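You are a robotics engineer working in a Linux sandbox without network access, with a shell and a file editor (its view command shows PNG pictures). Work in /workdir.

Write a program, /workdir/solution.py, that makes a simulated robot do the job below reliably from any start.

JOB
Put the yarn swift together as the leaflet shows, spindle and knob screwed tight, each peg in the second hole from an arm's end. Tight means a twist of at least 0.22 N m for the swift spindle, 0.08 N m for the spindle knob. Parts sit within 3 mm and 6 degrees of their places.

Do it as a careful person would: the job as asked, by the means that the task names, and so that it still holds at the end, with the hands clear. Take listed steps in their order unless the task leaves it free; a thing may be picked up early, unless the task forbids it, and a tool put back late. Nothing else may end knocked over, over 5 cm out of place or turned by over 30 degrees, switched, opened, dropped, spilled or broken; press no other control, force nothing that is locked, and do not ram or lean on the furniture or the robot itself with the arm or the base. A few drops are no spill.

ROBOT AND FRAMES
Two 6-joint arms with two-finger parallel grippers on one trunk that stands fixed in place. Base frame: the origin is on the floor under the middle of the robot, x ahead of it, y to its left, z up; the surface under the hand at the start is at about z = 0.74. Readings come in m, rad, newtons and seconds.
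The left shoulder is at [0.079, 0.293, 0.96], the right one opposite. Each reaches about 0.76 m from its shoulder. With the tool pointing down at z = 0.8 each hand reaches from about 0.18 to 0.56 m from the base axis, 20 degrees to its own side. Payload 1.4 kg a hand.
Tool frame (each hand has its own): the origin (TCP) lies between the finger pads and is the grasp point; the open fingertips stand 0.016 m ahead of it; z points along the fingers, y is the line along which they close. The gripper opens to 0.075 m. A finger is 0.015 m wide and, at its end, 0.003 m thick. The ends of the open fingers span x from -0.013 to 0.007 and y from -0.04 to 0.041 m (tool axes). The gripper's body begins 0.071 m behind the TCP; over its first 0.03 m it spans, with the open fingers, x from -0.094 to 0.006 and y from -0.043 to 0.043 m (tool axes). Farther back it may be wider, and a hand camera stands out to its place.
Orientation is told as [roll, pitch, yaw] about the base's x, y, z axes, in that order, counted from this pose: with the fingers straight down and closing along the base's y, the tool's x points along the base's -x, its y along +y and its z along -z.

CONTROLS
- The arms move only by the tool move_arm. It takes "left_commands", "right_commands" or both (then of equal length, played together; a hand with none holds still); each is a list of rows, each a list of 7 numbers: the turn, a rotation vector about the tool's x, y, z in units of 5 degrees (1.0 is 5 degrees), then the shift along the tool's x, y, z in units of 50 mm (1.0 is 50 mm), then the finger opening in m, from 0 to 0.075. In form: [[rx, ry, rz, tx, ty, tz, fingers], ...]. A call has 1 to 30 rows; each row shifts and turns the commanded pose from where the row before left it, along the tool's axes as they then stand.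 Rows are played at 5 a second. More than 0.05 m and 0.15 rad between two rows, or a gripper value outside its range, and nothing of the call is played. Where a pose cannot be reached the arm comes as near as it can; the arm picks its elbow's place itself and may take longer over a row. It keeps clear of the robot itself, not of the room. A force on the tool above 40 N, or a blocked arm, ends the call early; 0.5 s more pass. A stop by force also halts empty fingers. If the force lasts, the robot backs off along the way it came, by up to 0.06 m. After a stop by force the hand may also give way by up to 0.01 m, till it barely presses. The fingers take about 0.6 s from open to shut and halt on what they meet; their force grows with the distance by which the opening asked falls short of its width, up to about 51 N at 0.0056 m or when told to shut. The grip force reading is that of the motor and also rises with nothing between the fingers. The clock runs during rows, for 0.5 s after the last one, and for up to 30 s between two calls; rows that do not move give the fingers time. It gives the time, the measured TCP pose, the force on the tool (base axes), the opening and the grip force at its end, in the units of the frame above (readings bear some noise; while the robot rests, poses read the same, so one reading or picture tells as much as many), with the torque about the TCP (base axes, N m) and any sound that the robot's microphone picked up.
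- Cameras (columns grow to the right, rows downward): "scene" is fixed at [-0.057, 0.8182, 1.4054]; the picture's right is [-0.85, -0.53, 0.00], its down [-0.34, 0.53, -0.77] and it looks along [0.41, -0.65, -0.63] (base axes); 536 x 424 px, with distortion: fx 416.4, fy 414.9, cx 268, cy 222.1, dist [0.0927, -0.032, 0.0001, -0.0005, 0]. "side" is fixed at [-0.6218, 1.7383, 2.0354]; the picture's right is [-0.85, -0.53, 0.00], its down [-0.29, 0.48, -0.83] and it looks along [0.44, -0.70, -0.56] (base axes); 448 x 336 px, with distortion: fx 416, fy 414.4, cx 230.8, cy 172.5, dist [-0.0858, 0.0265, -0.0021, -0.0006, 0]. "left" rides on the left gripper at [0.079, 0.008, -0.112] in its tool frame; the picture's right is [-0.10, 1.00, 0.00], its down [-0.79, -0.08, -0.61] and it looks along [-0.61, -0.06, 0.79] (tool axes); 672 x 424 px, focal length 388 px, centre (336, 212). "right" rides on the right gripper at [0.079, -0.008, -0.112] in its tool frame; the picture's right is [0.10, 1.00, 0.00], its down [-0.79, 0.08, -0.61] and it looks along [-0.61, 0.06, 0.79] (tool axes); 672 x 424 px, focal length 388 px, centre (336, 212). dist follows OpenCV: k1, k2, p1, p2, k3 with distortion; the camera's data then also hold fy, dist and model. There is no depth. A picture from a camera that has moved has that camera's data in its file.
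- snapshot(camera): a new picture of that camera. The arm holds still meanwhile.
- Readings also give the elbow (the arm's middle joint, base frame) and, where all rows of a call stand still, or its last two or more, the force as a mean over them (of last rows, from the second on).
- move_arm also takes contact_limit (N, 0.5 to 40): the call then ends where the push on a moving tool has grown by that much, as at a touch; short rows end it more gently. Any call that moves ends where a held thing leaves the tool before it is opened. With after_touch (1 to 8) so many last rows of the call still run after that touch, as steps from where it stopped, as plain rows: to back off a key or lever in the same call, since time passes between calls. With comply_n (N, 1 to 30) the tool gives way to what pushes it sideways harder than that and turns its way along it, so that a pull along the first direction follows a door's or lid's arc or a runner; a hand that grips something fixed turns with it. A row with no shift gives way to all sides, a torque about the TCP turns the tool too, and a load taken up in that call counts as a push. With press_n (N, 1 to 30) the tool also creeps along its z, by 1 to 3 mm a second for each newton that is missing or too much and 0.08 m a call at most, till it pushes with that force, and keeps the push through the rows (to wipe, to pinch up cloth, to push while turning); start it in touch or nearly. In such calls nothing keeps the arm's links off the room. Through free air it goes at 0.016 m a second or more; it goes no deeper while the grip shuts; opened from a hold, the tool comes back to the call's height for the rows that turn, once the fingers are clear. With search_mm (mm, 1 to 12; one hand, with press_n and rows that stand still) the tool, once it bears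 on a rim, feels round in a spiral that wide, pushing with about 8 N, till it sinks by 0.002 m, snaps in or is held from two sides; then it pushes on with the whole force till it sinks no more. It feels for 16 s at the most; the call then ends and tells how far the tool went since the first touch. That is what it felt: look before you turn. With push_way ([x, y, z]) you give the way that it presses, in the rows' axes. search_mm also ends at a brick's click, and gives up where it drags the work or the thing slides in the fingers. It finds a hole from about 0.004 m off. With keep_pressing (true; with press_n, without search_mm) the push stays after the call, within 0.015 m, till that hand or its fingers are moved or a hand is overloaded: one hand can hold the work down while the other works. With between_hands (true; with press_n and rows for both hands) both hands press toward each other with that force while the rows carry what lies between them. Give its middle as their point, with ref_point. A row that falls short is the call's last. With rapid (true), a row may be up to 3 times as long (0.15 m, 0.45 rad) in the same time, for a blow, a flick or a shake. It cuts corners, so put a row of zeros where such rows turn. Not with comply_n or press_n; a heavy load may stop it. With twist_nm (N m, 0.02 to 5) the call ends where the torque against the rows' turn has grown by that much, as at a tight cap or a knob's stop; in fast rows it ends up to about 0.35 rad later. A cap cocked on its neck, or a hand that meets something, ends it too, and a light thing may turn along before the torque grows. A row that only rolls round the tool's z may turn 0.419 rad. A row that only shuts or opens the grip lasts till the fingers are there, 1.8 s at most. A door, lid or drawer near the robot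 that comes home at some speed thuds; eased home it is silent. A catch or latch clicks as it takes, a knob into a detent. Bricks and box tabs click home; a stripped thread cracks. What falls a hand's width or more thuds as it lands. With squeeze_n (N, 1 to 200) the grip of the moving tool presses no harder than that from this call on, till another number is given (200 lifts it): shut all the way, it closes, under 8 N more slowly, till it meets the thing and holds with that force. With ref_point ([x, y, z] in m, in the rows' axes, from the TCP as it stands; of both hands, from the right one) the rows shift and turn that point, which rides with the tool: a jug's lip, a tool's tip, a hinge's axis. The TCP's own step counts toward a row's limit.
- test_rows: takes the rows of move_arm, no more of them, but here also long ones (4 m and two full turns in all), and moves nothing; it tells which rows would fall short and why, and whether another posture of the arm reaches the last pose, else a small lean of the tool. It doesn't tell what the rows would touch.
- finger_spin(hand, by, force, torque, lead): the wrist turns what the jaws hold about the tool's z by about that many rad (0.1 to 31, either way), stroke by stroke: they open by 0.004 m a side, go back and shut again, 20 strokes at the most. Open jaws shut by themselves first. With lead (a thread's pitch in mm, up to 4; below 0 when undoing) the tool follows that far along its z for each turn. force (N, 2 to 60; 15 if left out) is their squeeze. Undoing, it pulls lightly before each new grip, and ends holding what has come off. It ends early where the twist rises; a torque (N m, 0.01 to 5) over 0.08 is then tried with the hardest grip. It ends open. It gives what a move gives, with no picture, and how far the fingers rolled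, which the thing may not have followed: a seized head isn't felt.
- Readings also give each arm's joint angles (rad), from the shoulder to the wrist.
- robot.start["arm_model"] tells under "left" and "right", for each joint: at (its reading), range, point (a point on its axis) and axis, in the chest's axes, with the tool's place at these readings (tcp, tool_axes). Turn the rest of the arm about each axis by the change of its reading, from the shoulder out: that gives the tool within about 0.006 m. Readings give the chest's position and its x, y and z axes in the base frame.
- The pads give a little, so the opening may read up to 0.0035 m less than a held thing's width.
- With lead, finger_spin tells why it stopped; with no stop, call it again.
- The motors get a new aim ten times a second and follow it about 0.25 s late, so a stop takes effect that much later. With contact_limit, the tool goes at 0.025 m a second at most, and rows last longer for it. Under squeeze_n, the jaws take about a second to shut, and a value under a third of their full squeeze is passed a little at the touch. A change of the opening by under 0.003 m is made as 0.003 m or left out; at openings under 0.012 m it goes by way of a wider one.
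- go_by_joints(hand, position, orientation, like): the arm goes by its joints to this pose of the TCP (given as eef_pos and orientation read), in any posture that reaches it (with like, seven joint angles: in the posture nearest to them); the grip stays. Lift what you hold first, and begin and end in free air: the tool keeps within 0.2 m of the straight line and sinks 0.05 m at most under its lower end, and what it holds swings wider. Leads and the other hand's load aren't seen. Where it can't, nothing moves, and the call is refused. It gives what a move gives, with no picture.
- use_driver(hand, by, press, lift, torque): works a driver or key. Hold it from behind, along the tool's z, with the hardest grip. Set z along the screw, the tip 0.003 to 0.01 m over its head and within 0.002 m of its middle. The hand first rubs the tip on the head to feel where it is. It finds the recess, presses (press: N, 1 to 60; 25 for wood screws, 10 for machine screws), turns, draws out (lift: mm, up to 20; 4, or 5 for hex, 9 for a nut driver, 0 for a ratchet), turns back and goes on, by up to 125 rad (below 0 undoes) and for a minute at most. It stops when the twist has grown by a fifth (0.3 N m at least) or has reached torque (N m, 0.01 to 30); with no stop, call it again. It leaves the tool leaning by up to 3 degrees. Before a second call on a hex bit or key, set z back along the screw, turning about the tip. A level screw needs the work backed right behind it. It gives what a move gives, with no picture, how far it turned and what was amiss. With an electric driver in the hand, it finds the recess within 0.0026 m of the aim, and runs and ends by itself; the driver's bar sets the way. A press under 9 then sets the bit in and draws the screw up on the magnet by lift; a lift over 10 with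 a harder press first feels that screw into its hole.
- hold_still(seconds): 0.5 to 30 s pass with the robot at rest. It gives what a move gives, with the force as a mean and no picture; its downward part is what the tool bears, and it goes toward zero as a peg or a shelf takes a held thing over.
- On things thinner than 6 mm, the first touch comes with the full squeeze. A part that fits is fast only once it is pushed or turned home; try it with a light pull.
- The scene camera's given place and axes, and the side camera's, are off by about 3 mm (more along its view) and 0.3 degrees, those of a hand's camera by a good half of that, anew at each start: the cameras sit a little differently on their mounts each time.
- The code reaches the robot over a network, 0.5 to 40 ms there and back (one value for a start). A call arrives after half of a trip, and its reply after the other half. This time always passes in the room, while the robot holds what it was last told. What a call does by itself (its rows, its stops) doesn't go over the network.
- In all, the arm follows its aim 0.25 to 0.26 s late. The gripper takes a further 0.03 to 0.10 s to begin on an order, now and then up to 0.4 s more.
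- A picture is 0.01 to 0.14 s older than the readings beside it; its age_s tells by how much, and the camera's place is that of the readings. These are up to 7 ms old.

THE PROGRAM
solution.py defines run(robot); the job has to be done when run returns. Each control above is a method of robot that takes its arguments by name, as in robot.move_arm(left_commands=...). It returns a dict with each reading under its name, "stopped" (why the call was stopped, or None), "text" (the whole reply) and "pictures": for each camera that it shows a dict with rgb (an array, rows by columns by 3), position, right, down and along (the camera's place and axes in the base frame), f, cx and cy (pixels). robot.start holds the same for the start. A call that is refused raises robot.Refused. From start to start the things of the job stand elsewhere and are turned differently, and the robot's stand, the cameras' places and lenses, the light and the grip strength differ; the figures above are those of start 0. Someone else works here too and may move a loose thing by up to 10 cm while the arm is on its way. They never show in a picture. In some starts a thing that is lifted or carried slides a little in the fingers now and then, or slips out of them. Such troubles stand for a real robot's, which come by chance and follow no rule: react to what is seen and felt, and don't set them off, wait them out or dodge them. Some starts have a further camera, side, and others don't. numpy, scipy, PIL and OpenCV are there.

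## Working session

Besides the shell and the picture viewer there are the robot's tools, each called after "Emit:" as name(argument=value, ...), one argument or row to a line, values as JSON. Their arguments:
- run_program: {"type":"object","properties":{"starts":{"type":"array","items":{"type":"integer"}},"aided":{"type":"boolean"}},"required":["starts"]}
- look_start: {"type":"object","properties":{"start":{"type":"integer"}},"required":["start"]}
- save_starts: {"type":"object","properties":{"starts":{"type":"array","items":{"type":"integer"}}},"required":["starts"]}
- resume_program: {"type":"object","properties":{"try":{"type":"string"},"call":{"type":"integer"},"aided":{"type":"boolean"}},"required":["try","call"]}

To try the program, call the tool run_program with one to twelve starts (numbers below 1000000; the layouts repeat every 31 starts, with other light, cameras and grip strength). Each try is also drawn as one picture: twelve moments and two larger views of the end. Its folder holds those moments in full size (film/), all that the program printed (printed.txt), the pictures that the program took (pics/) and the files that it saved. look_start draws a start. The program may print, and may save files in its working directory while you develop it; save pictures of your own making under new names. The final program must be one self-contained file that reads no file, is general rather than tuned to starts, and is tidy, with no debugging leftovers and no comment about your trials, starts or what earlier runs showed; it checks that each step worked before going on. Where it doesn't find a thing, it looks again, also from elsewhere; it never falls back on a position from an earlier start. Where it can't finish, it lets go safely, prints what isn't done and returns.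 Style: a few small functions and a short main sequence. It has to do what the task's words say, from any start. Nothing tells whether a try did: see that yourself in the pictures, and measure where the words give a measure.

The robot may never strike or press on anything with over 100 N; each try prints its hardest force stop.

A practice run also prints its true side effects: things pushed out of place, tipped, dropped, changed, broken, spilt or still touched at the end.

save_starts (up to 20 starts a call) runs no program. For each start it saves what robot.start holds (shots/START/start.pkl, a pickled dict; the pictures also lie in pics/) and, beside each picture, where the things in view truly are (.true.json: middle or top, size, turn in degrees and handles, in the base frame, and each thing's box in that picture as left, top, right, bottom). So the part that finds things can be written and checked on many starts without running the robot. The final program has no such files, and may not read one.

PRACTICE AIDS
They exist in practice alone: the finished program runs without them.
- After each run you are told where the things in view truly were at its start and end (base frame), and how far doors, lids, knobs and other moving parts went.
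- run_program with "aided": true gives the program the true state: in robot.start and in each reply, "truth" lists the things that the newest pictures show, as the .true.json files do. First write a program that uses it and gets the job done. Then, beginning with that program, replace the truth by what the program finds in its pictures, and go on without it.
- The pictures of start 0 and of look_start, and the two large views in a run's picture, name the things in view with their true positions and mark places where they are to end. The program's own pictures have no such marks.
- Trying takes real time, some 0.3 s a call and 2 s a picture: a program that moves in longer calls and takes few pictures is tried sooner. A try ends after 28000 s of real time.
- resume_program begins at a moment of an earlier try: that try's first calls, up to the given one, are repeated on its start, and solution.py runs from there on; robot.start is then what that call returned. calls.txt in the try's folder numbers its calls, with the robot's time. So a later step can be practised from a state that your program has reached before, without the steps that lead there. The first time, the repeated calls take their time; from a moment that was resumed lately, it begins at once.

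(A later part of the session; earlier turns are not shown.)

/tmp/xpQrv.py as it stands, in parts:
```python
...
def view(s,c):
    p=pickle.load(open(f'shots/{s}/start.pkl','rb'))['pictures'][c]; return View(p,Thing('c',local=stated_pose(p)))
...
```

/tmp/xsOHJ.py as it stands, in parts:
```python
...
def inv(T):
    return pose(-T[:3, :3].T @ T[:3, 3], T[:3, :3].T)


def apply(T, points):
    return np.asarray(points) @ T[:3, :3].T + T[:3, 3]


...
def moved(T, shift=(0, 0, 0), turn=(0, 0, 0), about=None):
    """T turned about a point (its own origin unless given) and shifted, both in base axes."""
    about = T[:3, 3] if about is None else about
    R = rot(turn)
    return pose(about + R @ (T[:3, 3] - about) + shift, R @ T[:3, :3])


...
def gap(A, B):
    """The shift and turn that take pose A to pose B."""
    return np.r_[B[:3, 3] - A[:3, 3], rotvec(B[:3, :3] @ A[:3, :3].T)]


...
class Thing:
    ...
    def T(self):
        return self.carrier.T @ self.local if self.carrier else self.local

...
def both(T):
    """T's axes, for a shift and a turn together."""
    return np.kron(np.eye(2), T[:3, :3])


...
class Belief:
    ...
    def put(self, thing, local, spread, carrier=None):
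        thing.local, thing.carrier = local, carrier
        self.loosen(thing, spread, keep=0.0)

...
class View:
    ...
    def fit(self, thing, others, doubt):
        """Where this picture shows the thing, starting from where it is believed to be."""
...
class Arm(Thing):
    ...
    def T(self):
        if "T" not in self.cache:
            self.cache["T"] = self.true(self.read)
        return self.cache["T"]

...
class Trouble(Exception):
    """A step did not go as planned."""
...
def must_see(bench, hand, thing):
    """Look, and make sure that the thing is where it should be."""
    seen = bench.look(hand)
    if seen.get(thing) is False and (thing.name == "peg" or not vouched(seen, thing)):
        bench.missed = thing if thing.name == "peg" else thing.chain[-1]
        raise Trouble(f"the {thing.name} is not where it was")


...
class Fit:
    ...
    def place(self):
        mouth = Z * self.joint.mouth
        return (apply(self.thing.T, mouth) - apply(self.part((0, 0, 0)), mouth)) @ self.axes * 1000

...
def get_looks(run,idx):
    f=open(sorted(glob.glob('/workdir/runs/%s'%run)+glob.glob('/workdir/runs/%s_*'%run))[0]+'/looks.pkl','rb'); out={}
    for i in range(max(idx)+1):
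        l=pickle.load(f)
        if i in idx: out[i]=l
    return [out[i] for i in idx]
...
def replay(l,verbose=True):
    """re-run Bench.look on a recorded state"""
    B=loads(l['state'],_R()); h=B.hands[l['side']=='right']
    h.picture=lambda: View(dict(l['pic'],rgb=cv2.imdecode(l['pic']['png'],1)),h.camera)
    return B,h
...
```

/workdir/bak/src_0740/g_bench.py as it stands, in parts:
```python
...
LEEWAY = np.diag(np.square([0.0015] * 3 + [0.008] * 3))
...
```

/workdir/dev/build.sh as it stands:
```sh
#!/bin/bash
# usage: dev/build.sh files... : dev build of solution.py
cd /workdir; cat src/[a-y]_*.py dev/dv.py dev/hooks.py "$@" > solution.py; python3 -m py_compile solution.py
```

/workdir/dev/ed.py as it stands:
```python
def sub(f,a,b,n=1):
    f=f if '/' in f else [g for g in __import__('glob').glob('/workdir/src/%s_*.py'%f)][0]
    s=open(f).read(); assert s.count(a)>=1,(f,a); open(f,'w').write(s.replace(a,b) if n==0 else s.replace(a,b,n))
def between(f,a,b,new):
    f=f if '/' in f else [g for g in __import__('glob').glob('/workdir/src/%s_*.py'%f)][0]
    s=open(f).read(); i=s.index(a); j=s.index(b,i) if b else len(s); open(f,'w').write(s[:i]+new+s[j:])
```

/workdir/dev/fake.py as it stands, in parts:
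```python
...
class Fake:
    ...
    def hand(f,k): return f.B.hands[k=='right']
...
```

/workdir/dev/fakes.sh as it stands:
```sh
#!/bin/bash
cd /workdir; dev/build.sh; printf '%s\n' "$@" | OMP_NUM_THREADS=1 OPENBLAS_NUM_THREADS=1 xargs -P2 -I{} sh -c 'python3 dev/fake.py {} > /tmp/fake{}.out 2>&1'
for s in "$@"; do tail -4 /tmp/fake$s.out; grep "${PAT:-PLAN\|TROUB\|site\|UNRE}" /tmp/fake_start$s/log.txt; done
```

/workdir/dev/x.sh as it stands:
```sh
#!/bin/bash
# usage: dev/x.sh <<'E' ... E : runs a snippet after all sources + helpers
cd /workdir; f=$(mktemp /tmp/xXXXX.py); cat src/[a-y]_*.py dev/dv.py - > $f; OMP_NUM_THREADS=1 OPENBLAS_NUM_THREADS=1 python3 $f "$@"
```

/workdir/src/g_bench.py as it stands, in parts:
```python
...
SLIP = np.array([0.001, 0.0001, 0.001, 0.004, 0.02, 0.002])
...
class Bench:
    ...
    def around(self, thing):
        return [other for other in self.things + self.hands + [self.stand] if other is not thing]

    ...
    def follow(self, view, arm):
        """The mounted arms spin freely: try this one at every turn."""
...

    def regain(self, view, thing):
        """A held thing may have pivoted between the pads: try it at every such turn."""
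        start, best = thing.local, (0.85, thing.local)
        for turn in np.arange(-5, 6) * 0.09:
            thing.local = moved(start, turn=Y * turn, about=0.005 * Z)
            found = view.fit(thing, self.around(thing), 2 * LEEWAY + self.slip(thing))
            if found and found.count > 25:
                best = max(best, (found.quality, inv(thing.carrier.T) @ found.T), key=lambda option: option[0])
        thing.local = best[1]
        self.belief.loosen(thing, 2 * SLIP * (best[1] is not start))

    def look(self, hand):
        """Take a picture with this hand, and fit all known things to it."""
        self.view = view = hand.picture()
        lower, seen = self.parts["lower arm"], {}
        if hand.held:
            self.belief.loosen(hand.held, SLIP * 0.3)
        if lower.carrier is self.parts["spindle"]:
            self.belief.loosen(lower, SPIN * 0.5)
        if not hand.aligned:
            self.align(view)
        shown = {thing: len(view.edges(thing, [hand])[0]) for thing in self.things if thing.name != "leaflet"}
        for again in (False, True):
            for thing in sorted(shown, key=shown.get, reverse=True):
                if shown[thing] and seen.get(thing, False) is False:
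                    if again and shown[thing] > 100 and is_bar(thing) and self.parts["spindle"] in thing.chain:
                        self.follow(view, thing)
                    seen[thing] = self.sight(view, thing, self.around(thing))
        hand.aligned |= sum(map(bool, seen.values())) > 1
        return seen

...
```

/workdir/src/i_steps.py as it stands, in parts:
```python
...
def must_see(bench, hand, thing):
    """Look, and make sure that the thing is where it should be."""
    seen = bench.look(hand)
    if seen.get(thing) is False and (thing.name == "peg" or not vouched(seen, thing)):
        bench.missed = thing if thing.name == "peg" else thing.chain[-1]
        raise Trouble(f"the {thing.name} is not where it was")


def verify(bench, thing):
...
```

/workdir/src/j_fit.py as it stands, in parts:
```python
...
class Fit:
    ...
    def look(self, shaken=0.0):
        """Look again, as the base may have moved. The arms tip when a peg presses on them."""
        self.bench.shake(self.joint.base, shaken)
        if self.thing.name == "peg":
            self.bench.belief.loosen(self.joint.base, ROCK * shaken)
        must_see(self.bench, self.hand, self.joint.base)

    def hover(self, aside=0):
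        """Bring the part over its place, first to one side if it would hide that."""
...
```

```bash
cd /workdir && PYTHONPATH=dev python3 - <<'E'
from ed import *
between('g','    def regain(self, view, thing):','    def look(self, hand):','''    def regain(self, view, hand):
        """The held thing may have pivoted between the pads: try it at every such turn."""
        thing, start, best = hand.held, hand.held.local, (0.85, None)
        doubt = LEEWAY + both(hand.T) @ np.diag((2 * SLIP) ** 2) @ both(hand.T).T
        for turn in np.arange(-5, 6) * 0.09:
            thing.local = moved(start, turn=Y * turn, about=0.005 * Z)
            found = view.fit(thing, self.around(thing), doubt)
            print('   ',round(turn,2),found and (round(found.quality,2),found.count,(gap(hand.T@start,found.T)[:3]*1000).round(1),np.degrees(gap(hand.T@start,found.T)[3:]@hand.T[:3,:3]).round(1))) if VERB else 0  #D
            if found and found.count > 25 and found.quality > best[0]:
                best = (found.quality, inv(hand.T) @ found.T)
        thing.local = start
        if best[1] is not None:
            self.belief.put(thing, best[1], 2 * SLIP, hand)

''')
sub('g','''                        self.follow(view, thing)
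''','''                        self.follow(view, thing)
                    if again and thing is hand.held:
                        self.regain(view, hand)
''')
E
sed -n '/def regain/,/return seen/p' src/g_bench.py; dev/x.sh <<'E'
VERB=True
for l in get_looks('034_start324',[147,160,190]):
    B,h=replay(l); t0=h.held.local; seen=B.look(h); print(seen[h.held], gap(t0,h.held.local).round(3))
E
```

```text
    def regain(self, view, hand):
        """The held thing may have pivoted between the pads: try it at every such turn."""
        thing, start, best = hand.held, hand.held.local, (0.85, None)
        doubt = LEEWAY + both(hand.T) @ np.diag((2 * SLIP) ** 2) @ both(hand.T).T
        for turn in np.arange(-5, 6) * 0.09:
            thing.local = moved(start, turn=Y * turn, about=0.005 * Z)
            found = view.fit(thing, self.around(thing), doubt)
            print('   ',round(turn,2),found and (round(found.quality,2),found.count,(gap(hand.T@start,found.T)[:3]*1000).round(1),np.degrees(gap(hand.T@start,found.T)[3:]@hand.T[:3,:3]).round(1))) if VERB else 0  #D
            if found and found.count > 25 and found.quality > best[0]:
                best = (found.quality, inv(hand.T) @ found.T)
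        thing.local = start
        if best[1] is not None:
            self.belief.put(thing, best[1], 2 * SLIP, hand)

    def look(self, hand):
        """Take a picture with this hand, and fit all known things to it."""
        self.view = view = hand.picture()
        lower, seen = self.parts["lower arm"], {}
        if hand.held:
            self.belief.loosen(hand.held, SLIP * 0.3)
        if lower.carrier is self.parts["spindle"]:
            self.belief.loosen(lower, SPIN * 0.5)
        if not hand.aligned:
            self.align(view)
        shown = {thing: len(view.edges(thing, [hand])[0]) for thing in self.things if thing.name != "leaflet"}
        for again in (False, True):
            for thing in sorted(shown, key=shown.get, reverse=True):
                if shown[thing] and seen.get(thing, False) is False:
                    if again and shown[thing] > 100 and is_bar(thing) and self.parts["spindle"] in thing.chain:
                        self.follow(view, thing)
                    if again and thing is hand.held:
                        self.regain(view, hand)
                    seen[thing] = self.sight(view, thing, self.around(thing))
        hand.aligned |= sum(map(bool, seen.values())) > 1
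        return seen
    -0.45 (np.float64(-0.11), 56, array([17. ,  3.8,  8.8]), array([ -0.1, -25.2,   0. ]))
    -0.36 (np.float64(-0.07), 60, array([13. ,  3.3,  5.8]), array([  0.1, -19.6,  -0. ]))
    -0.27 (np.float64(-0.0), 63, array([9.7, 2.8, 3.6]), array([ -0.1, -14.4,   0. ]))
    -0.18 (np.float64(0.08), 65, array([6.5, 2.1, 2.2]), array([-0.1, -9.7,  0. ]))
    -0.09 (np.float64(0.19), 76, array([3.2, 1.5, 1.2]), array([-0.2, -4.8,  0. ]))
    0.0 (np.float64(0.26), 75, array([-1.6,  0.5, -0.4]), array([-0.3,  1.9,  0. ]))
    0.09 (np.float64(0.71), 78, array([-3.4,  0.2,  0.2]), array([-0.7,  4.1,  0.1]))
    0.18 (np.float64(0.6), 84, array([-2.9,  0.8,  3.9]), array([-0.3, 10.2,  0. ]))
    0.27 (np.float64(0.12), 92, array([-7. , -0.3,  3. ]), array([ 0.1, 17. , -0. ]))
    0.36 (np.float64(0.12), 100, array([-10.6,  -1.1,   3.2]), array([ 0.1, 21.6, -0. ]))
    0.45 (np.float64(0.09), 101, array([-17.1,  -2.1,   1.3]), array([-0.2, 26.5,  0. ]))
False [-0.  0.  0.  0.  0. -0.]
    -0.45 (np.float64(0.03), 62, array([17.5,  1.5,  6.4]), array([ -0. , -25.3,   0. ]))
    -0.36 (np.float64(-0.07), 78, array([13.5,  2.8,  4.3]), array([ -0.1, -20.2,   0. ]))
    -0.27 (np.float64(-0.0), 85, array([10.3,  2.3,  2.8]), array([ -0.1, -14.7,   0. ]))
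    -0.18 (np.float64(0.11), 84, array([7.4, 1.9, 1.9]), array([ -0.2, -10. ,   0. ]))
    -0.09 (np.float64(0.01), 78, array([4.5, 0.5, 2.4]), array([-0.2, -4. ,  0. ]))
    0.0 (np.float64(0.13), 86, array([1.5, 0.3, 2. ]), array([ 0. ,  0.7, -0. ]))
    0.09 (np.float64(0.36), 100, array([-5.9, -0.2, -0.5]), array([-0.1,  5.7,  0. ]))
    0.18 (np.float64(0.56), 99, array([-6.7, -0.1,  1.6]), array([-0.,  9.,  0.]))
    0.27 (np.float64(0.38), 102, array([-8.6, -0.2,  2.8]), array([ 0.1, 15.3, -0. ]))
    0.36 (np.float64(0.47), 95, array([-9.7, -0. ,  5.3]), array([ 0.2, 20.3, -0.1]))
    0.45 (np.float64(0.17), 92, array([-14.6,  -0.2,   6. ]), array([-0. , 26.1,  0. ]))
False [-0.  0.  0.  0.  0. -0.]
    -0.45 (np.float64(-0.12), 88, array([-11.7,   7.2,   1.2]), array([  0.1, -27.3,  -0. ]))
    -0.36 (np.float64(-0.04), 83, array([-9.8,  6.3, -0. ]), array([ -0.2, -22.2,   0. ]))
    -0.27 (np.float64(0.04), 82, array([-8.4,  4.7,  1.5]), array([  0. , -15.3,  -0. ]))
    -0.18 (np.float64(0.1), 86, array([-5.9,  3.1,  0.6]), array([ -0. , -10.3,   0. ]))
    -0.09 (np.float64(0.08), 85, array([-2.7,  1.7,  0.2]), array([ 0. , -5.2, -0. ]))
    0.0 (np.float64(0.18), 91, array([ 0.4,  0.2, -0.1]), array([ 0.2, -0.2, -0. ]))
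    0.09 (np.float64(0.36), 103, array([ 4.5, -3.1,  0.1]), array([ 0.1,  4.7, -0. ]))
    0.18 (np.float64(0.67), 112, array([ 7.3, -5. ,  0.1]), array([ 0.4, 10.4, -0.1]))
    0.27 (np.float64(0.7), 106, array([ 7.5, -5.1,  2.1]), array([ 0.5, 12.4, -0.1]))
    0.36 (np.float64(0.54), 95, array([11. , -7.6,  2.2]), array([ 0.4, 20.5, -0.1]))
    0.45 (np.float64(0.37), 92, array([11. , -7.6,  5.9]), array([ 0.3, 25.7, -0.1]))
False [-0.  0.  0.  0. -0. -0.]
```

```bash
cd /workdir && sed -i 's/hand.held.local, (0.85, None)/hand.held.local, (0.6, None)/' src/g_bench.py && dev/x.sh <<'E'
VERB=False
import time
idx=[140,144,146,147,148,149,150,152,154,155,156,158,160,164,170,176,182,190,196,200,204,206,209,210,212]
for i,l in zip(idx,get_looks('034_start324',idx)):
    B,h=replay(l); t0=h.held.local; t=time.time(); seen=B.look(h); t=time.time()-t
    f=B.view.fit(h.held,B.around(h.held),LEEWAY); 
    tip=lambda T:(apply(T,-0.049*Z)*1000).round(1)
    print(i,seen[h.held],'q %.2f'%f.quality,'before',tip(t0),'after',tip(h.held.local),(apply(h.held.local,0.04*Z)*1000).round(1),'%.1fs'%t)
E
```

```text
140 True q 0.92 before [14.3 -0.7 90.4] after [14.3 -0.7 90.4] [ 0.3 -0.1  2.5] 0.6s
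144 True q 0.88 before [14.2 -0.6 91.1] after [13.9 -0.6 91.7] [-0.3 -0.   3.8] 0.5s
146 True q 0.80 before [13.9 -0.6 91.9] after [13.9 -0.5 91.9] [-0.4  0.   4.1] 0.7s
147 True q 0.75 before [13.9 -0.5 91.9] after [20.2  0.9 89.8] [-0.1  0.2  3.2] 1.6s
148 False q 0.31 before [13.8 -0.5 92. ] after [13.8 -0.5 92.1] [-0.5  0.   4.2] 1.7s
149 True q 0.71 before [15.5 -0.7 88.3] after [25.1  1.  87. ] [ 1.4 -0.1  1.2] 0.9s
150 True q 0.71 before [25.1  1.  87. ] after [25.7  1.  86.9] [ 1.5 -0.1  1.3] 1.1s
152 True q 0.80 before [26.5  0.9 85.7] after [26.7  0.9 85.7] [ 1.9 -0.2  0.3] 1.1s
154 True q 0.76 before [24.8  1.1 90.8] after [29.5  0.7 83.6] [-6.4  0.   2.2] 1.8s
155 True q 0.63 before [24.8  1.1 91. ] after [31.1  1.  83.2] [-6.5  0.   2.6] 2.0s
156 True q 0.91 before [24.7  1.1 91.1] after [36.1  2.6 85.3] [-1.6  0.3  4.7] 2.0s
158 False q 0.14 before [24.7  1.1 91.1] after [24.7  1.1 91.1] [-0.9  0.1  5.9] 4.9s
160 False q 0.18 before [24.7  1.1 91.2] after [24.7  1.1 91.2] [-0.9  0.1  6. ] 2.2s
164 True q 0.65 before [24.6  1.1 91.7] after [37.5  0.9 84.6] [-1.1  0.1  4.4] 2.4s
170 False q -0.01 before [24.3  1.2 92.9] after [24.3  1.2 92.9] [-1.4  0.2  7.7] 2.3s
176 True q 0.74 before [24.5  1.1 91.7] after [37.6  0.3 84.3] [ 0.1 -0.   3.6] 1.9s
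182 True q 0.91 before [25.6  1.  88.2] after [43.  -0.  79.9] [ 1.3 -0.1  1.3] 1.7s
190 True q 0.76 before [25.7  1.  87.7] after [43.1  0.  79.6] [ 1.3 -0.1  1. ] 1.8s
196 True q 0.84 before [25.6  1.  87.5] after [43.2  0.  79.5] [ 1.3 -0.1  1. ] 1.7s
200 True q 0.83 before [25.6  1.  87.5] after [43.2  0.1 79.8] [ 1.3 -0.2  1.3] 1.7s
204 False q 0.37 before [25.7  1.  87.6] after [25.7  1.  87.6] [-0.1 -0.   2.4] 2.0s
206 True q 0.88 before [25.7  1.  87.6] after [42.9  0.2 80.6] [ 0.7 -0.1  2.2] 2.3s
209 True q 0.74 before [25.6  1.  87.6] after [46.5 -0.2 72.8] [-5.3  0.1  0.4] 1.9s
210 True q 0.62 before [25.5  0.9 86.9] after [42.1  0.3 81.8] [ 0.4 -0.1  3.1] 1.1s
212 True q 0.75 before [42.6  0.3 81.2] after [42.6  0.2 81.1] [ 0.5 -0.1  2.7] 0.7s
```

```bash
cd /workdir && sed -i 's/hand.held.local, (0.6, None)/hand.held.local, (0.65, None)/; s/for turn in np.arange(-5, 6) \* 0.09:/for turn in np.arange(-9, 10) * 0.05:/' src/g_bench.py && dev/x.sh <<'E'
VERB=False
import time
def show(run,idx):
  for i,l in zip(idx,get_looks(run,idx)):
    try: B,h=replay(l)
    except Exception as e: print(run,'no',repr(e)[:60]); return
    if not h.held: print(run,i,'nothing held'); continue
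    t0=h.held.local; t=time.time(); seen=B.look(h); t=time.time()-t
    f=B.view.fit(h.held,B.around(h.held),LEEWAY); 
    tip=lambda T:(apply(T,-0.049*Z)*1000).round(1)
    d=gap(t0,h.held.local)
    print(run,i,h.held.name,seen[h.held],'q %.2f'%f.quality,'after',tip(h.held.local),(d[:3]*1000).round(1),np.degrees(d[3:]).round(1),'%.1fs'%t)
show('034_start324',[147,148,154,155,156,158,160,164,170,176,182,204,209])
show('034_start310',[75,76,77]); show('034_start326',[128,135]); show('034_start312',[200]); show('026_start112',[43]); show('026_start20',[70]); show('026_start29',[22,23,24])
E
```

```text
034_start324 147 peg False q 0.79 after [20.4  0.8 89.9] [ 3.   0.7 -1.4] [-0.7  4.2  0.1] 2.2s
034_start324 148 peg True q 0.80 after [29.6  0.6 81.5] [ 3.1  0.8 -6.6] [-0.4 15.5  0. ] 2.3s
034_start324 154 peg False q 0.75 after [26.   0.9 89.7] [ 0.4 -0.1 -0.8] [ 0.1  0.9 -0. ] 2.5s
034_start324 155 peg False q 0.80 after [28.   1.2 88.6] [ 1.3  0.  -1.7] [-0.1  2.4  0. ] 2.7s
034_start324 156 peg True q 0.95 after [36.2  2.6 85.1] [ 4.8  0.7 -3.5] [-0.8  8.4  0.1] 2.5s
034_start324 158 peg True q 0.64 after [37.6  1.3 84.1] [ 5.5  0.1 -4.1] [-0.1  9.3  0. ] 5.3s
034_start324 160 peg True q 0.48 after [37.7  1.1 82.5] [ 4.8  0.  -5.3] [ 0.  10.4  0. ] 2.8s
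034_start324 164 peg False q 0.16 after [24.6  1.1 91.8] [-0.  0.  0.] [-0.  0. -0.] 2.8s
034_start324 170 peg True q 0.63 after [37.3  0.7 85. ] [ 5.8 -0.2 -5. ] [ 0.3  9.  -0. ] 2.8s
034_start324 176 peg True q 0.85 after [37.8  0.3 84.1] [ 6.6 -0.5 -5. ] [ 0.5  8.4 -0.1] 2.3s
034_start324 182 peg True q 0.88 after [42.9  0.  80.2] [ 8.5 -0.5 -4.4] [ 0.6 11.1 -0.1] 2.0s
034_start324 204 peg True q 0.90 after [43.1  0.2 79.9] [ 8.6 -0.4 -4. ] [ 0.4 11.3 -0.1] 2.1s
034_start324 209 peg True q 0.61 after [44.7 -0.1 73.5] [ 5.8 -0.4 -7.8] [ 0.7 17.3 -0.1] 2.1s
034_start310 75 lower arm True q 0.58 after [39.9 -0.1 58.7] [0.1 0.  0.1] [-0.  -0.3  0. ] 0.7s
034_start310 76 lower arm False q 0.48 after [39.9 -0.1 58.7] [-0.  0.  0.] [-0. -0. -0.] 3.4s
034_start310 77 lower arm True q 0.59 after [39.8 -0.1 58.8] [-0.   0.   0.1] [ 0.  -0.1 -0. ] 0.6s
034_start326 128 peg False q 0.49 after [26.9  0.7 54.3] [-0.2  0.   0.3] [-0. -0.  0.] 2.9s
034_start326 135 peg True q 0.69 after [34.7  0.2 45.3] [-1.2 -0.5 -3.2] [ 0.1 16.3 -0.1] 2.7s
034_start312 200 peg True q 0.74 after [31.7  0.5 48.2] [-0.5  0.1 -0.9] [-0.1  5.4  0. ] 2.1s
026_start112 43 spindle False q 0.60 after [-65.1  -0.   51.3] [ 0.  0. -0.] [0. 0. 0.] 1.4s
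026_start20 70 lower arm False q 0.07 after [-66.1  -0.4 102.9] [-0.  0. -0.] [-0. -0. -0.] 3.6s
026_start29 22 upper foot True q 0.64 after [ 93.3  -2.3 -15.7] [-1.1 -2.6 -1.1] [ 0.3 -1.   0.1] 5.9s
026_start29 23 upper foot True q 0.96 after [96.5  0.3 -4.1] [ 5.9 -0.2  6.5] [-0.1 -7.5  0. ] 5.8s
026_start29 24 upper foot True q 0.95 after [96.5  0.1 -4. ] [ 5.9 -0.3  6.6] [-0.1 -7.5 -0.1] 5.4s
```

```bash
cd /workdir && PYTHONPATH=dev python3 - <<'E'
from ed import *
between('g','    def regain(self, view, hand):','    def look(self, hand):','''    def regain(self, view, hand):
        """The held thing may have pivoted between the pads: try it at every such turn, and keep one that fits far better."""
        thing, start, fits = hand.held, hand.held.local, {}
        doubt = LEEWAY + both(hand.T) @ np.diag((2 * SLIP) ** 2) @ both(hand.T).T
        for step in range(-9, 10):
            thing.local = moved(start, turn=Y * 0.05 * step, about=0.005 * Z)
            if found := view.fit(thing, self.around(thing), doubt):
                fits[step] = found
        thing.local, best = start, max(fits.values(), key=lambda found: found.quality, default=None)
        P('>> regain', thing.name, 0 in fits and round(fits[0].quality, 2), best and (round(best.quality, 2), best.count))  #D
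        if 0 in fits and best.count > 40 and best.quality > max(fits[0].quality + 0.35, 0.7):
            self.belief.put(thing, inv(hand.T) @ best.T, SLIP, hand)

''')
E
cat > /tmp/t1.py <<'E'
import time
P=print
def show(run,idx):
  for i,l in zip(idx,get_looks(run,idx)):
    B,h=replay(l)
    t0=h.held.local; t=time.time(); seen=B.look(h); t=time.time()-t
    f=B.view.fit(h.held,B.around(h.held),LEEWAY); 
    tip=lambda T:(apply(T,-0.049*Z)*1000).round(1)
    d=gap(t0,h.held.local)
    print(run,i,h.held.name,seen[h.held],'q %.2f'%f.quality,'after',tip(h.held.local),(d[:3]*1000).round(1),np.degrees(d[3:]).round(1),'%.1fs'%t)
show('034_start324',[147,148,154,155,156,158,160,164,170,176,204,209])
show('034_start310',[76]); show('034_start326',list(range(128,137))); show('034_start312',[200]); show('026_start112',[43]); show('026_start20',[70]); show('026_start29',[22,23]); show('026_start30',[142])
E
dev/x.sh < /tmp/t1.py | sed 's/np.float64//' | paste - - | cut -c1-200
```

```text
>> regain peg 0.26 ((0.73), 78)	034_start324 147 peg True q 0.76 after [20.3  0.8 89.9] [ 3.   0.7 -1.4] [-0.7  4.1  0.1] 2.0s
>> regain peg 0.21 ((0.67), 88)	034_start324 148 peg False q 0.31 after [13.8 -0.5 92.1] [-0.   0.   0.1] [ 0.  0. -0.] 2.4s
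>> regain peg 0.7 ((0.7), 81)	034_start324 154 peg False q 0.50 after [24.8  1.1 91. ] [-0.1  0.   0.2] [ 0.  0. -0.] 2.4s
>> regain peg 0.5 ((0.7), 81)	034_start324 155 peg False q 0.40 after [24.7  1.1 91.1] [-0.1  0.   0.1] [ 0.  0. -0.] 2.9s
>> regain peg 0.21 ((0.89), 88)	034_start324 156 peg True q 0.91 after [36.6  2.4 84.8] [ 4.7  0.7 -3.5] [-0.7  9.   0.1] 2.2s
>> regain peg 0.27 ((0.69), 96)	034_start324 158 peg False q 0.14 after [24.7  1.1 91.1] [-0. -0.  0.] [ 0. -0. -0.] 4.8s
>> regain peg 0.13 ((0.71), 101)	034_start324 160 peg True q 0.63 after [37.6  1.1 84.4] [ 5.6  0.  -3.9] [-0.   9.1  0. ] 2.9s
>> regain peg 0.1 ((0.61), 98)	034_start324 164 peg False q 0.16 after [24.6  1.1 91.8] [-0.  0.  0.] [-0.  0. -0.] 2.9s
>> regain peg 0.15 ((0.66), 96)	034_start324 170 peg False q -0.01 after [24.3  1.2 92.9] [-0.  0.  0.] [ 0.  0. -0.] 2.5s
>> regain peg 0.26 ((0.78), 100)	034_start324 176 peg True q 0.85 after [37.8  0.3 84.3] [ 6.4 -0.5 -4.7] [ 0.4  8.7 -0.1] 2.0s
>> regain peg 0.25 ((0.89), 109)	034_start324 204 peg True q 0.89 after [43.2  0.2 80. ] [ 8.5 -0.4 -3.9] [ 0.4 11.5 -0.1] 2.0s
>> regain peg 0.29 ((0.82), 98)	034_start324 209 peg True q 0.75 after [46.5 -0.  72.8] [ 6.4 -0.5 -7.7] [ 0.6 18.8 -0.1] 2.1s
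>> regain lower arm 0.41 ((0.48), 174)	034_start310 76 lower arm False q 0.48 after [39.9 -0.1 58.7] [-0.  0.  0.] [-0. -0. -0.] 2.7s
>> regain peg 0.5 ((0.64), 61)	034_start326 128 peg False q 0.49 after [26.9  0.7 54.3] [-0.2  0.   0.3] [-0. -0.  0.] 2.7s
>> regain peg 0.45 ((0.67), 61)	034_start326 129 peg False q 0.36 after [26.   0.8 56.2] [-0.4  0.1  0.8] [-0. -0.  0.] 2.0s
>> regain peg 0.48 ((0.68), 62)	034_start326 130 peg False q 0.38 after [25.9  0.8 56.5] [-0.1  0.   0.3] [-0. -0.  0.] 2.3s
>> regain peg 0.44 ((0.75), 58)	034_start326 131 peg False q 0.40 after [25.7  0.9 57.1] [-0.1  0.   0.3] [-0. -0.  0.] 2.5s
>> regain peg 0.49 ((0.62), 59)	034_start326 132 peg False q 0.38 after [25.6  0.9 57.3] [-0.1  0.   0.2] [-0. -0.  0.] 2.4s
>> regain peg 0.38 ((0.62), 59)	034_start326 133 peg False q 0.34 after [25.6  0.9 57.8] [-0.   0.   0.4] [-0. -0.  0.] 2.3s
>> regain peg 0.28 ((0.47), 49)	034_start326 134 peg False q 0.31 after [25.6  0.9 57.9] [-0.   0.   0.1] [ 0. -0. -0.] 5.6s
>> regain peg 0.31 ((0.82), 45)	034_start326 135 peg True q 0.72 after [34.7  0.2 45.4] [-1.2 -0.5 -3.1] [ 0.1 16.4 -0.1] 2.3sTraceback (most recent call last):
  File "/tmp/xxpCJ.py", line 2297, in <module>
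    show('034_start310',[76]); show('034_start326',list(range(128,137))); show('034_start312',[200]); show('026_start112',[43]); show('026_start20',[70]); show('026_start29',[22,23]); show('026_start30',[142])
                               ~~~~^^^^^^^^^^^^^^^^^^^^^^^^^^^^^^^^^^^^^
  File "/tmp/xxpCJ.py", line 2291, in show
    t0=h.held.local; t=time.time(); seen=B.look(h); t=time.time()-t
       ^^^^^^^^^^^^
AttributeError: 'NoneType' object has no attribute 'local'
```

```bash
cd /workdir && PYTHONPATH=dev python3 - <<'E'
from ed import *
sub('g','''                    if again and thing is hand.held:
                        self.regain(view, hand)
''','')
sub('g','''    def regain(self, view, hand):
        """The held thing may have pivoted between the pads: try it at every such turn, and keep one that fits far better."""''',
'''    def regain(self, hand):
        """The held thing may have pivoted between the pads: try it at every such turn, and keep one that fits far better."""''')
sub('g','''            if found := view.fit(thing, self.around(thing), doubt):
                fits[step] = found''','''            if found := self.view.fit(thing, self.around(thing), doubt):
                fits[step] = found''')
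sub('g','max(fits[0].quality + 0.35, 0.7)','max(fits[0].quality + 0.35, 0.65)')
sub('i','''        raise Trouble(f"the {thing.name} is not where it was")
''','''        raise Trouble(f"the {thing.name} is not where it was")
    return seen
''')
sub('j','''        must_see(self.bench, self.hand, self.joint.base)

''','''        if must_see(self.bench, self.hand, self.joint.base).get(self.thing) is False and self.place[2] > 3:
            self.bench.regain(self.hand)

''')
E
cat > /tmp/t1.py <<'E'
import time
P=print
def show(run,idx):
  for i,l in zip(idx,get_looks(run,idx)):
    B,h=replay(l)
    if not h.held: print(); print(); continue
    t0=h.held.local; t=time.time(); seen=B.look(h); B.regain(h); t=time.time()-t
    f=B.view.fit(h.held,B.around(h.held),LEEWAY); 
    tip=lambda T:(apply(T,-0.049*Z)*1000).round(1)
    d=gap(t0,h.held.local)
    print(run,i,h.held.name,seen[h.held],'q %.2f'%f.quality,'after',tip(h.held.local),(d[:3]*1000).round(1),np.degrees(d[3:]).round(1),'%.1fs'%t)
show('034_start324',[157,159,161,163,165,167,169,174,175,181])
show('034_start326',[129,131]); show('034_start312',[200]); show('026_start112',[43]); show('026_start20',[70]); show('026_start29',[22,23]); show('026_start30',[142])
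E
dev/x.sh < /tmp/t1.py | sed 's/np.float64//' | paste - - | cut -c1-200
```

```text
>> regain peg 0.25 ((0.87), 92)	034_start324 157 peg False q 0.92 after [38.7  1.5 84. ] [ 5.9  0.2 -3.9] [-0.2 10.2  0. ] 4.2s
>> regain peg 0.12 ((0.69), 100)	034_start324 159 peg False q 0.73 after [37.7  1.3 84.2] [ 5.8  0.1 -4.2] [-0.1  9.   0. ] 2.3s
>> regain peg 0.0 ((0.76), 98)	034_start324 161 peg False q 0.82 after [38.5  1.1 84.2] [ 6.  -0.  -5.1] [ 0.  10.4 -0. ] 4.6s
>> regain peg 0.14 ((0.72), 99)	034_start324 163 peg False q 0.78 after [37.6  1.  84.5] [ 5.9 -0.1 -4.4] [ 0.   8.9 -0. ] 2.7s
>> regain peg 0.13 ((0.61), 99)	034_start324 165 peg False q 0.04 after [24.5  1.1 92.2] [-0.   0.   0.1] [-0.  0. -0.] 2.5s
>> regain peg 0.03 ((0.65), 99)	034_start324 167 peg False q 0.72 after [38.7  0.9 84.2] [ 5.9 -0.2 -4.9] [ 0.1 10.5 -0. ] 1.9s
>> regain peg 0.13 ((0.67), 96)	034_start324 169 peg False q 0.70 after [37.5  0.8 85.2] [ 5.9 -0.2 -4.8] [ 0.2  9.1 -0. ] 2.4s
>> regain peg 0.21 ((0.86), 101)	034_start324 174 peg False q 0.87 after [38.2  0.3 83.9] [ 6.7 -0.5 -6.2] [ 0.4  9.  -0.1] 1.3s
>> regain peg 0.09 ((0.88), 102)	034_start324 175 peg False q 0.91 after [38.2  0.3 83.7] [ 6.7 -0.5 -5.7] [ 0.4  8.9 -0.1] 1.3s
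>> regain peg 0.22 ((0.94), 110)	034_start324 181 peg False q 0.95 after [42.9  0.1 80.3] [ 8.4 -0.5 -4.3] [ 0.5 11.3 -0.1] 1.7s
>> regain peg 0.45 ((0.67), 61)	034_start326 129 peg False q 0.36 after [26.   0.8 56.2] [-0.4  0.1  0.8] [-0. -0.  0.] 2.0s
>> regain peg 0.44 ((0.75), 58)	034_start326 131 peg False q 0.40 after [25.7  0.9 57.1] [-0.1  0.   0.3] [-0. -0.  0.] 2.1s
>> regain peg 0.56 ((0.73), 47)	034_start312 200 peg False q 0.38 after [28.5  0.3 51.8] [ 0.  0. -0.] [ 0. -0. -0.] 1.6s
>> regain spindle 0.31 ((0.62), 23)	026_start112 43 spindle False q 0.60 after [-65.1  -0.   51.3] [ 0.  0. -0.] [0. 0. 0.] 1.2s
>> regain lower arm 0.24 ((0.58), 185)	026_start20 70 lower arm False q 0.07 after [-66.1  -0.4 102.9] [-0.  0. -0.] [-0. -0. -0.] 2.9s
>> regain upper foot 0.56 ((0.67), 99)	026_start29 22 upper foot False q 0.65 after [ 94.9   0.4 -15.3] [-0. -0. -0.] [-0.  0. -0.] 5.1s
>> regain upper foot 0.21 ((0.97), 118)	026_start29 23 upper foot False q 0.96 after [96.5  0.3 -4.2] [ 5.9 -0.2  6.4] [-0.1 -7.5  0.1] 5.1s
>> regain peg 0.26 ((0.7), 49)	026_start30 142 peg False q 0.70 after [29.6 -0.4 50. ] [-0.3 -0.1 -1.3] [ 0.   5.7 -0. ] 2.7s
```

```bash
cd /workdir && (time PAT='TROUB\|UNRE' dev/fakes.sh 5 14 1 22) 2>&1 | tail -20; dev/build.sh; cp -r src bak/src_035
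```

```text
The yarn swift is together.
5 robot 552 s, cpu 27 s
The yarn swift is together.
14 robot 642 s, cpu 54 s
The yarn swift is together.
1 robot 606 s, cpu 42 s
The yarn swift is together.
22 robot 556 s, cpu 23 s

real	1m18.589s
user	2m24.051s
sys	0m1.538s
```

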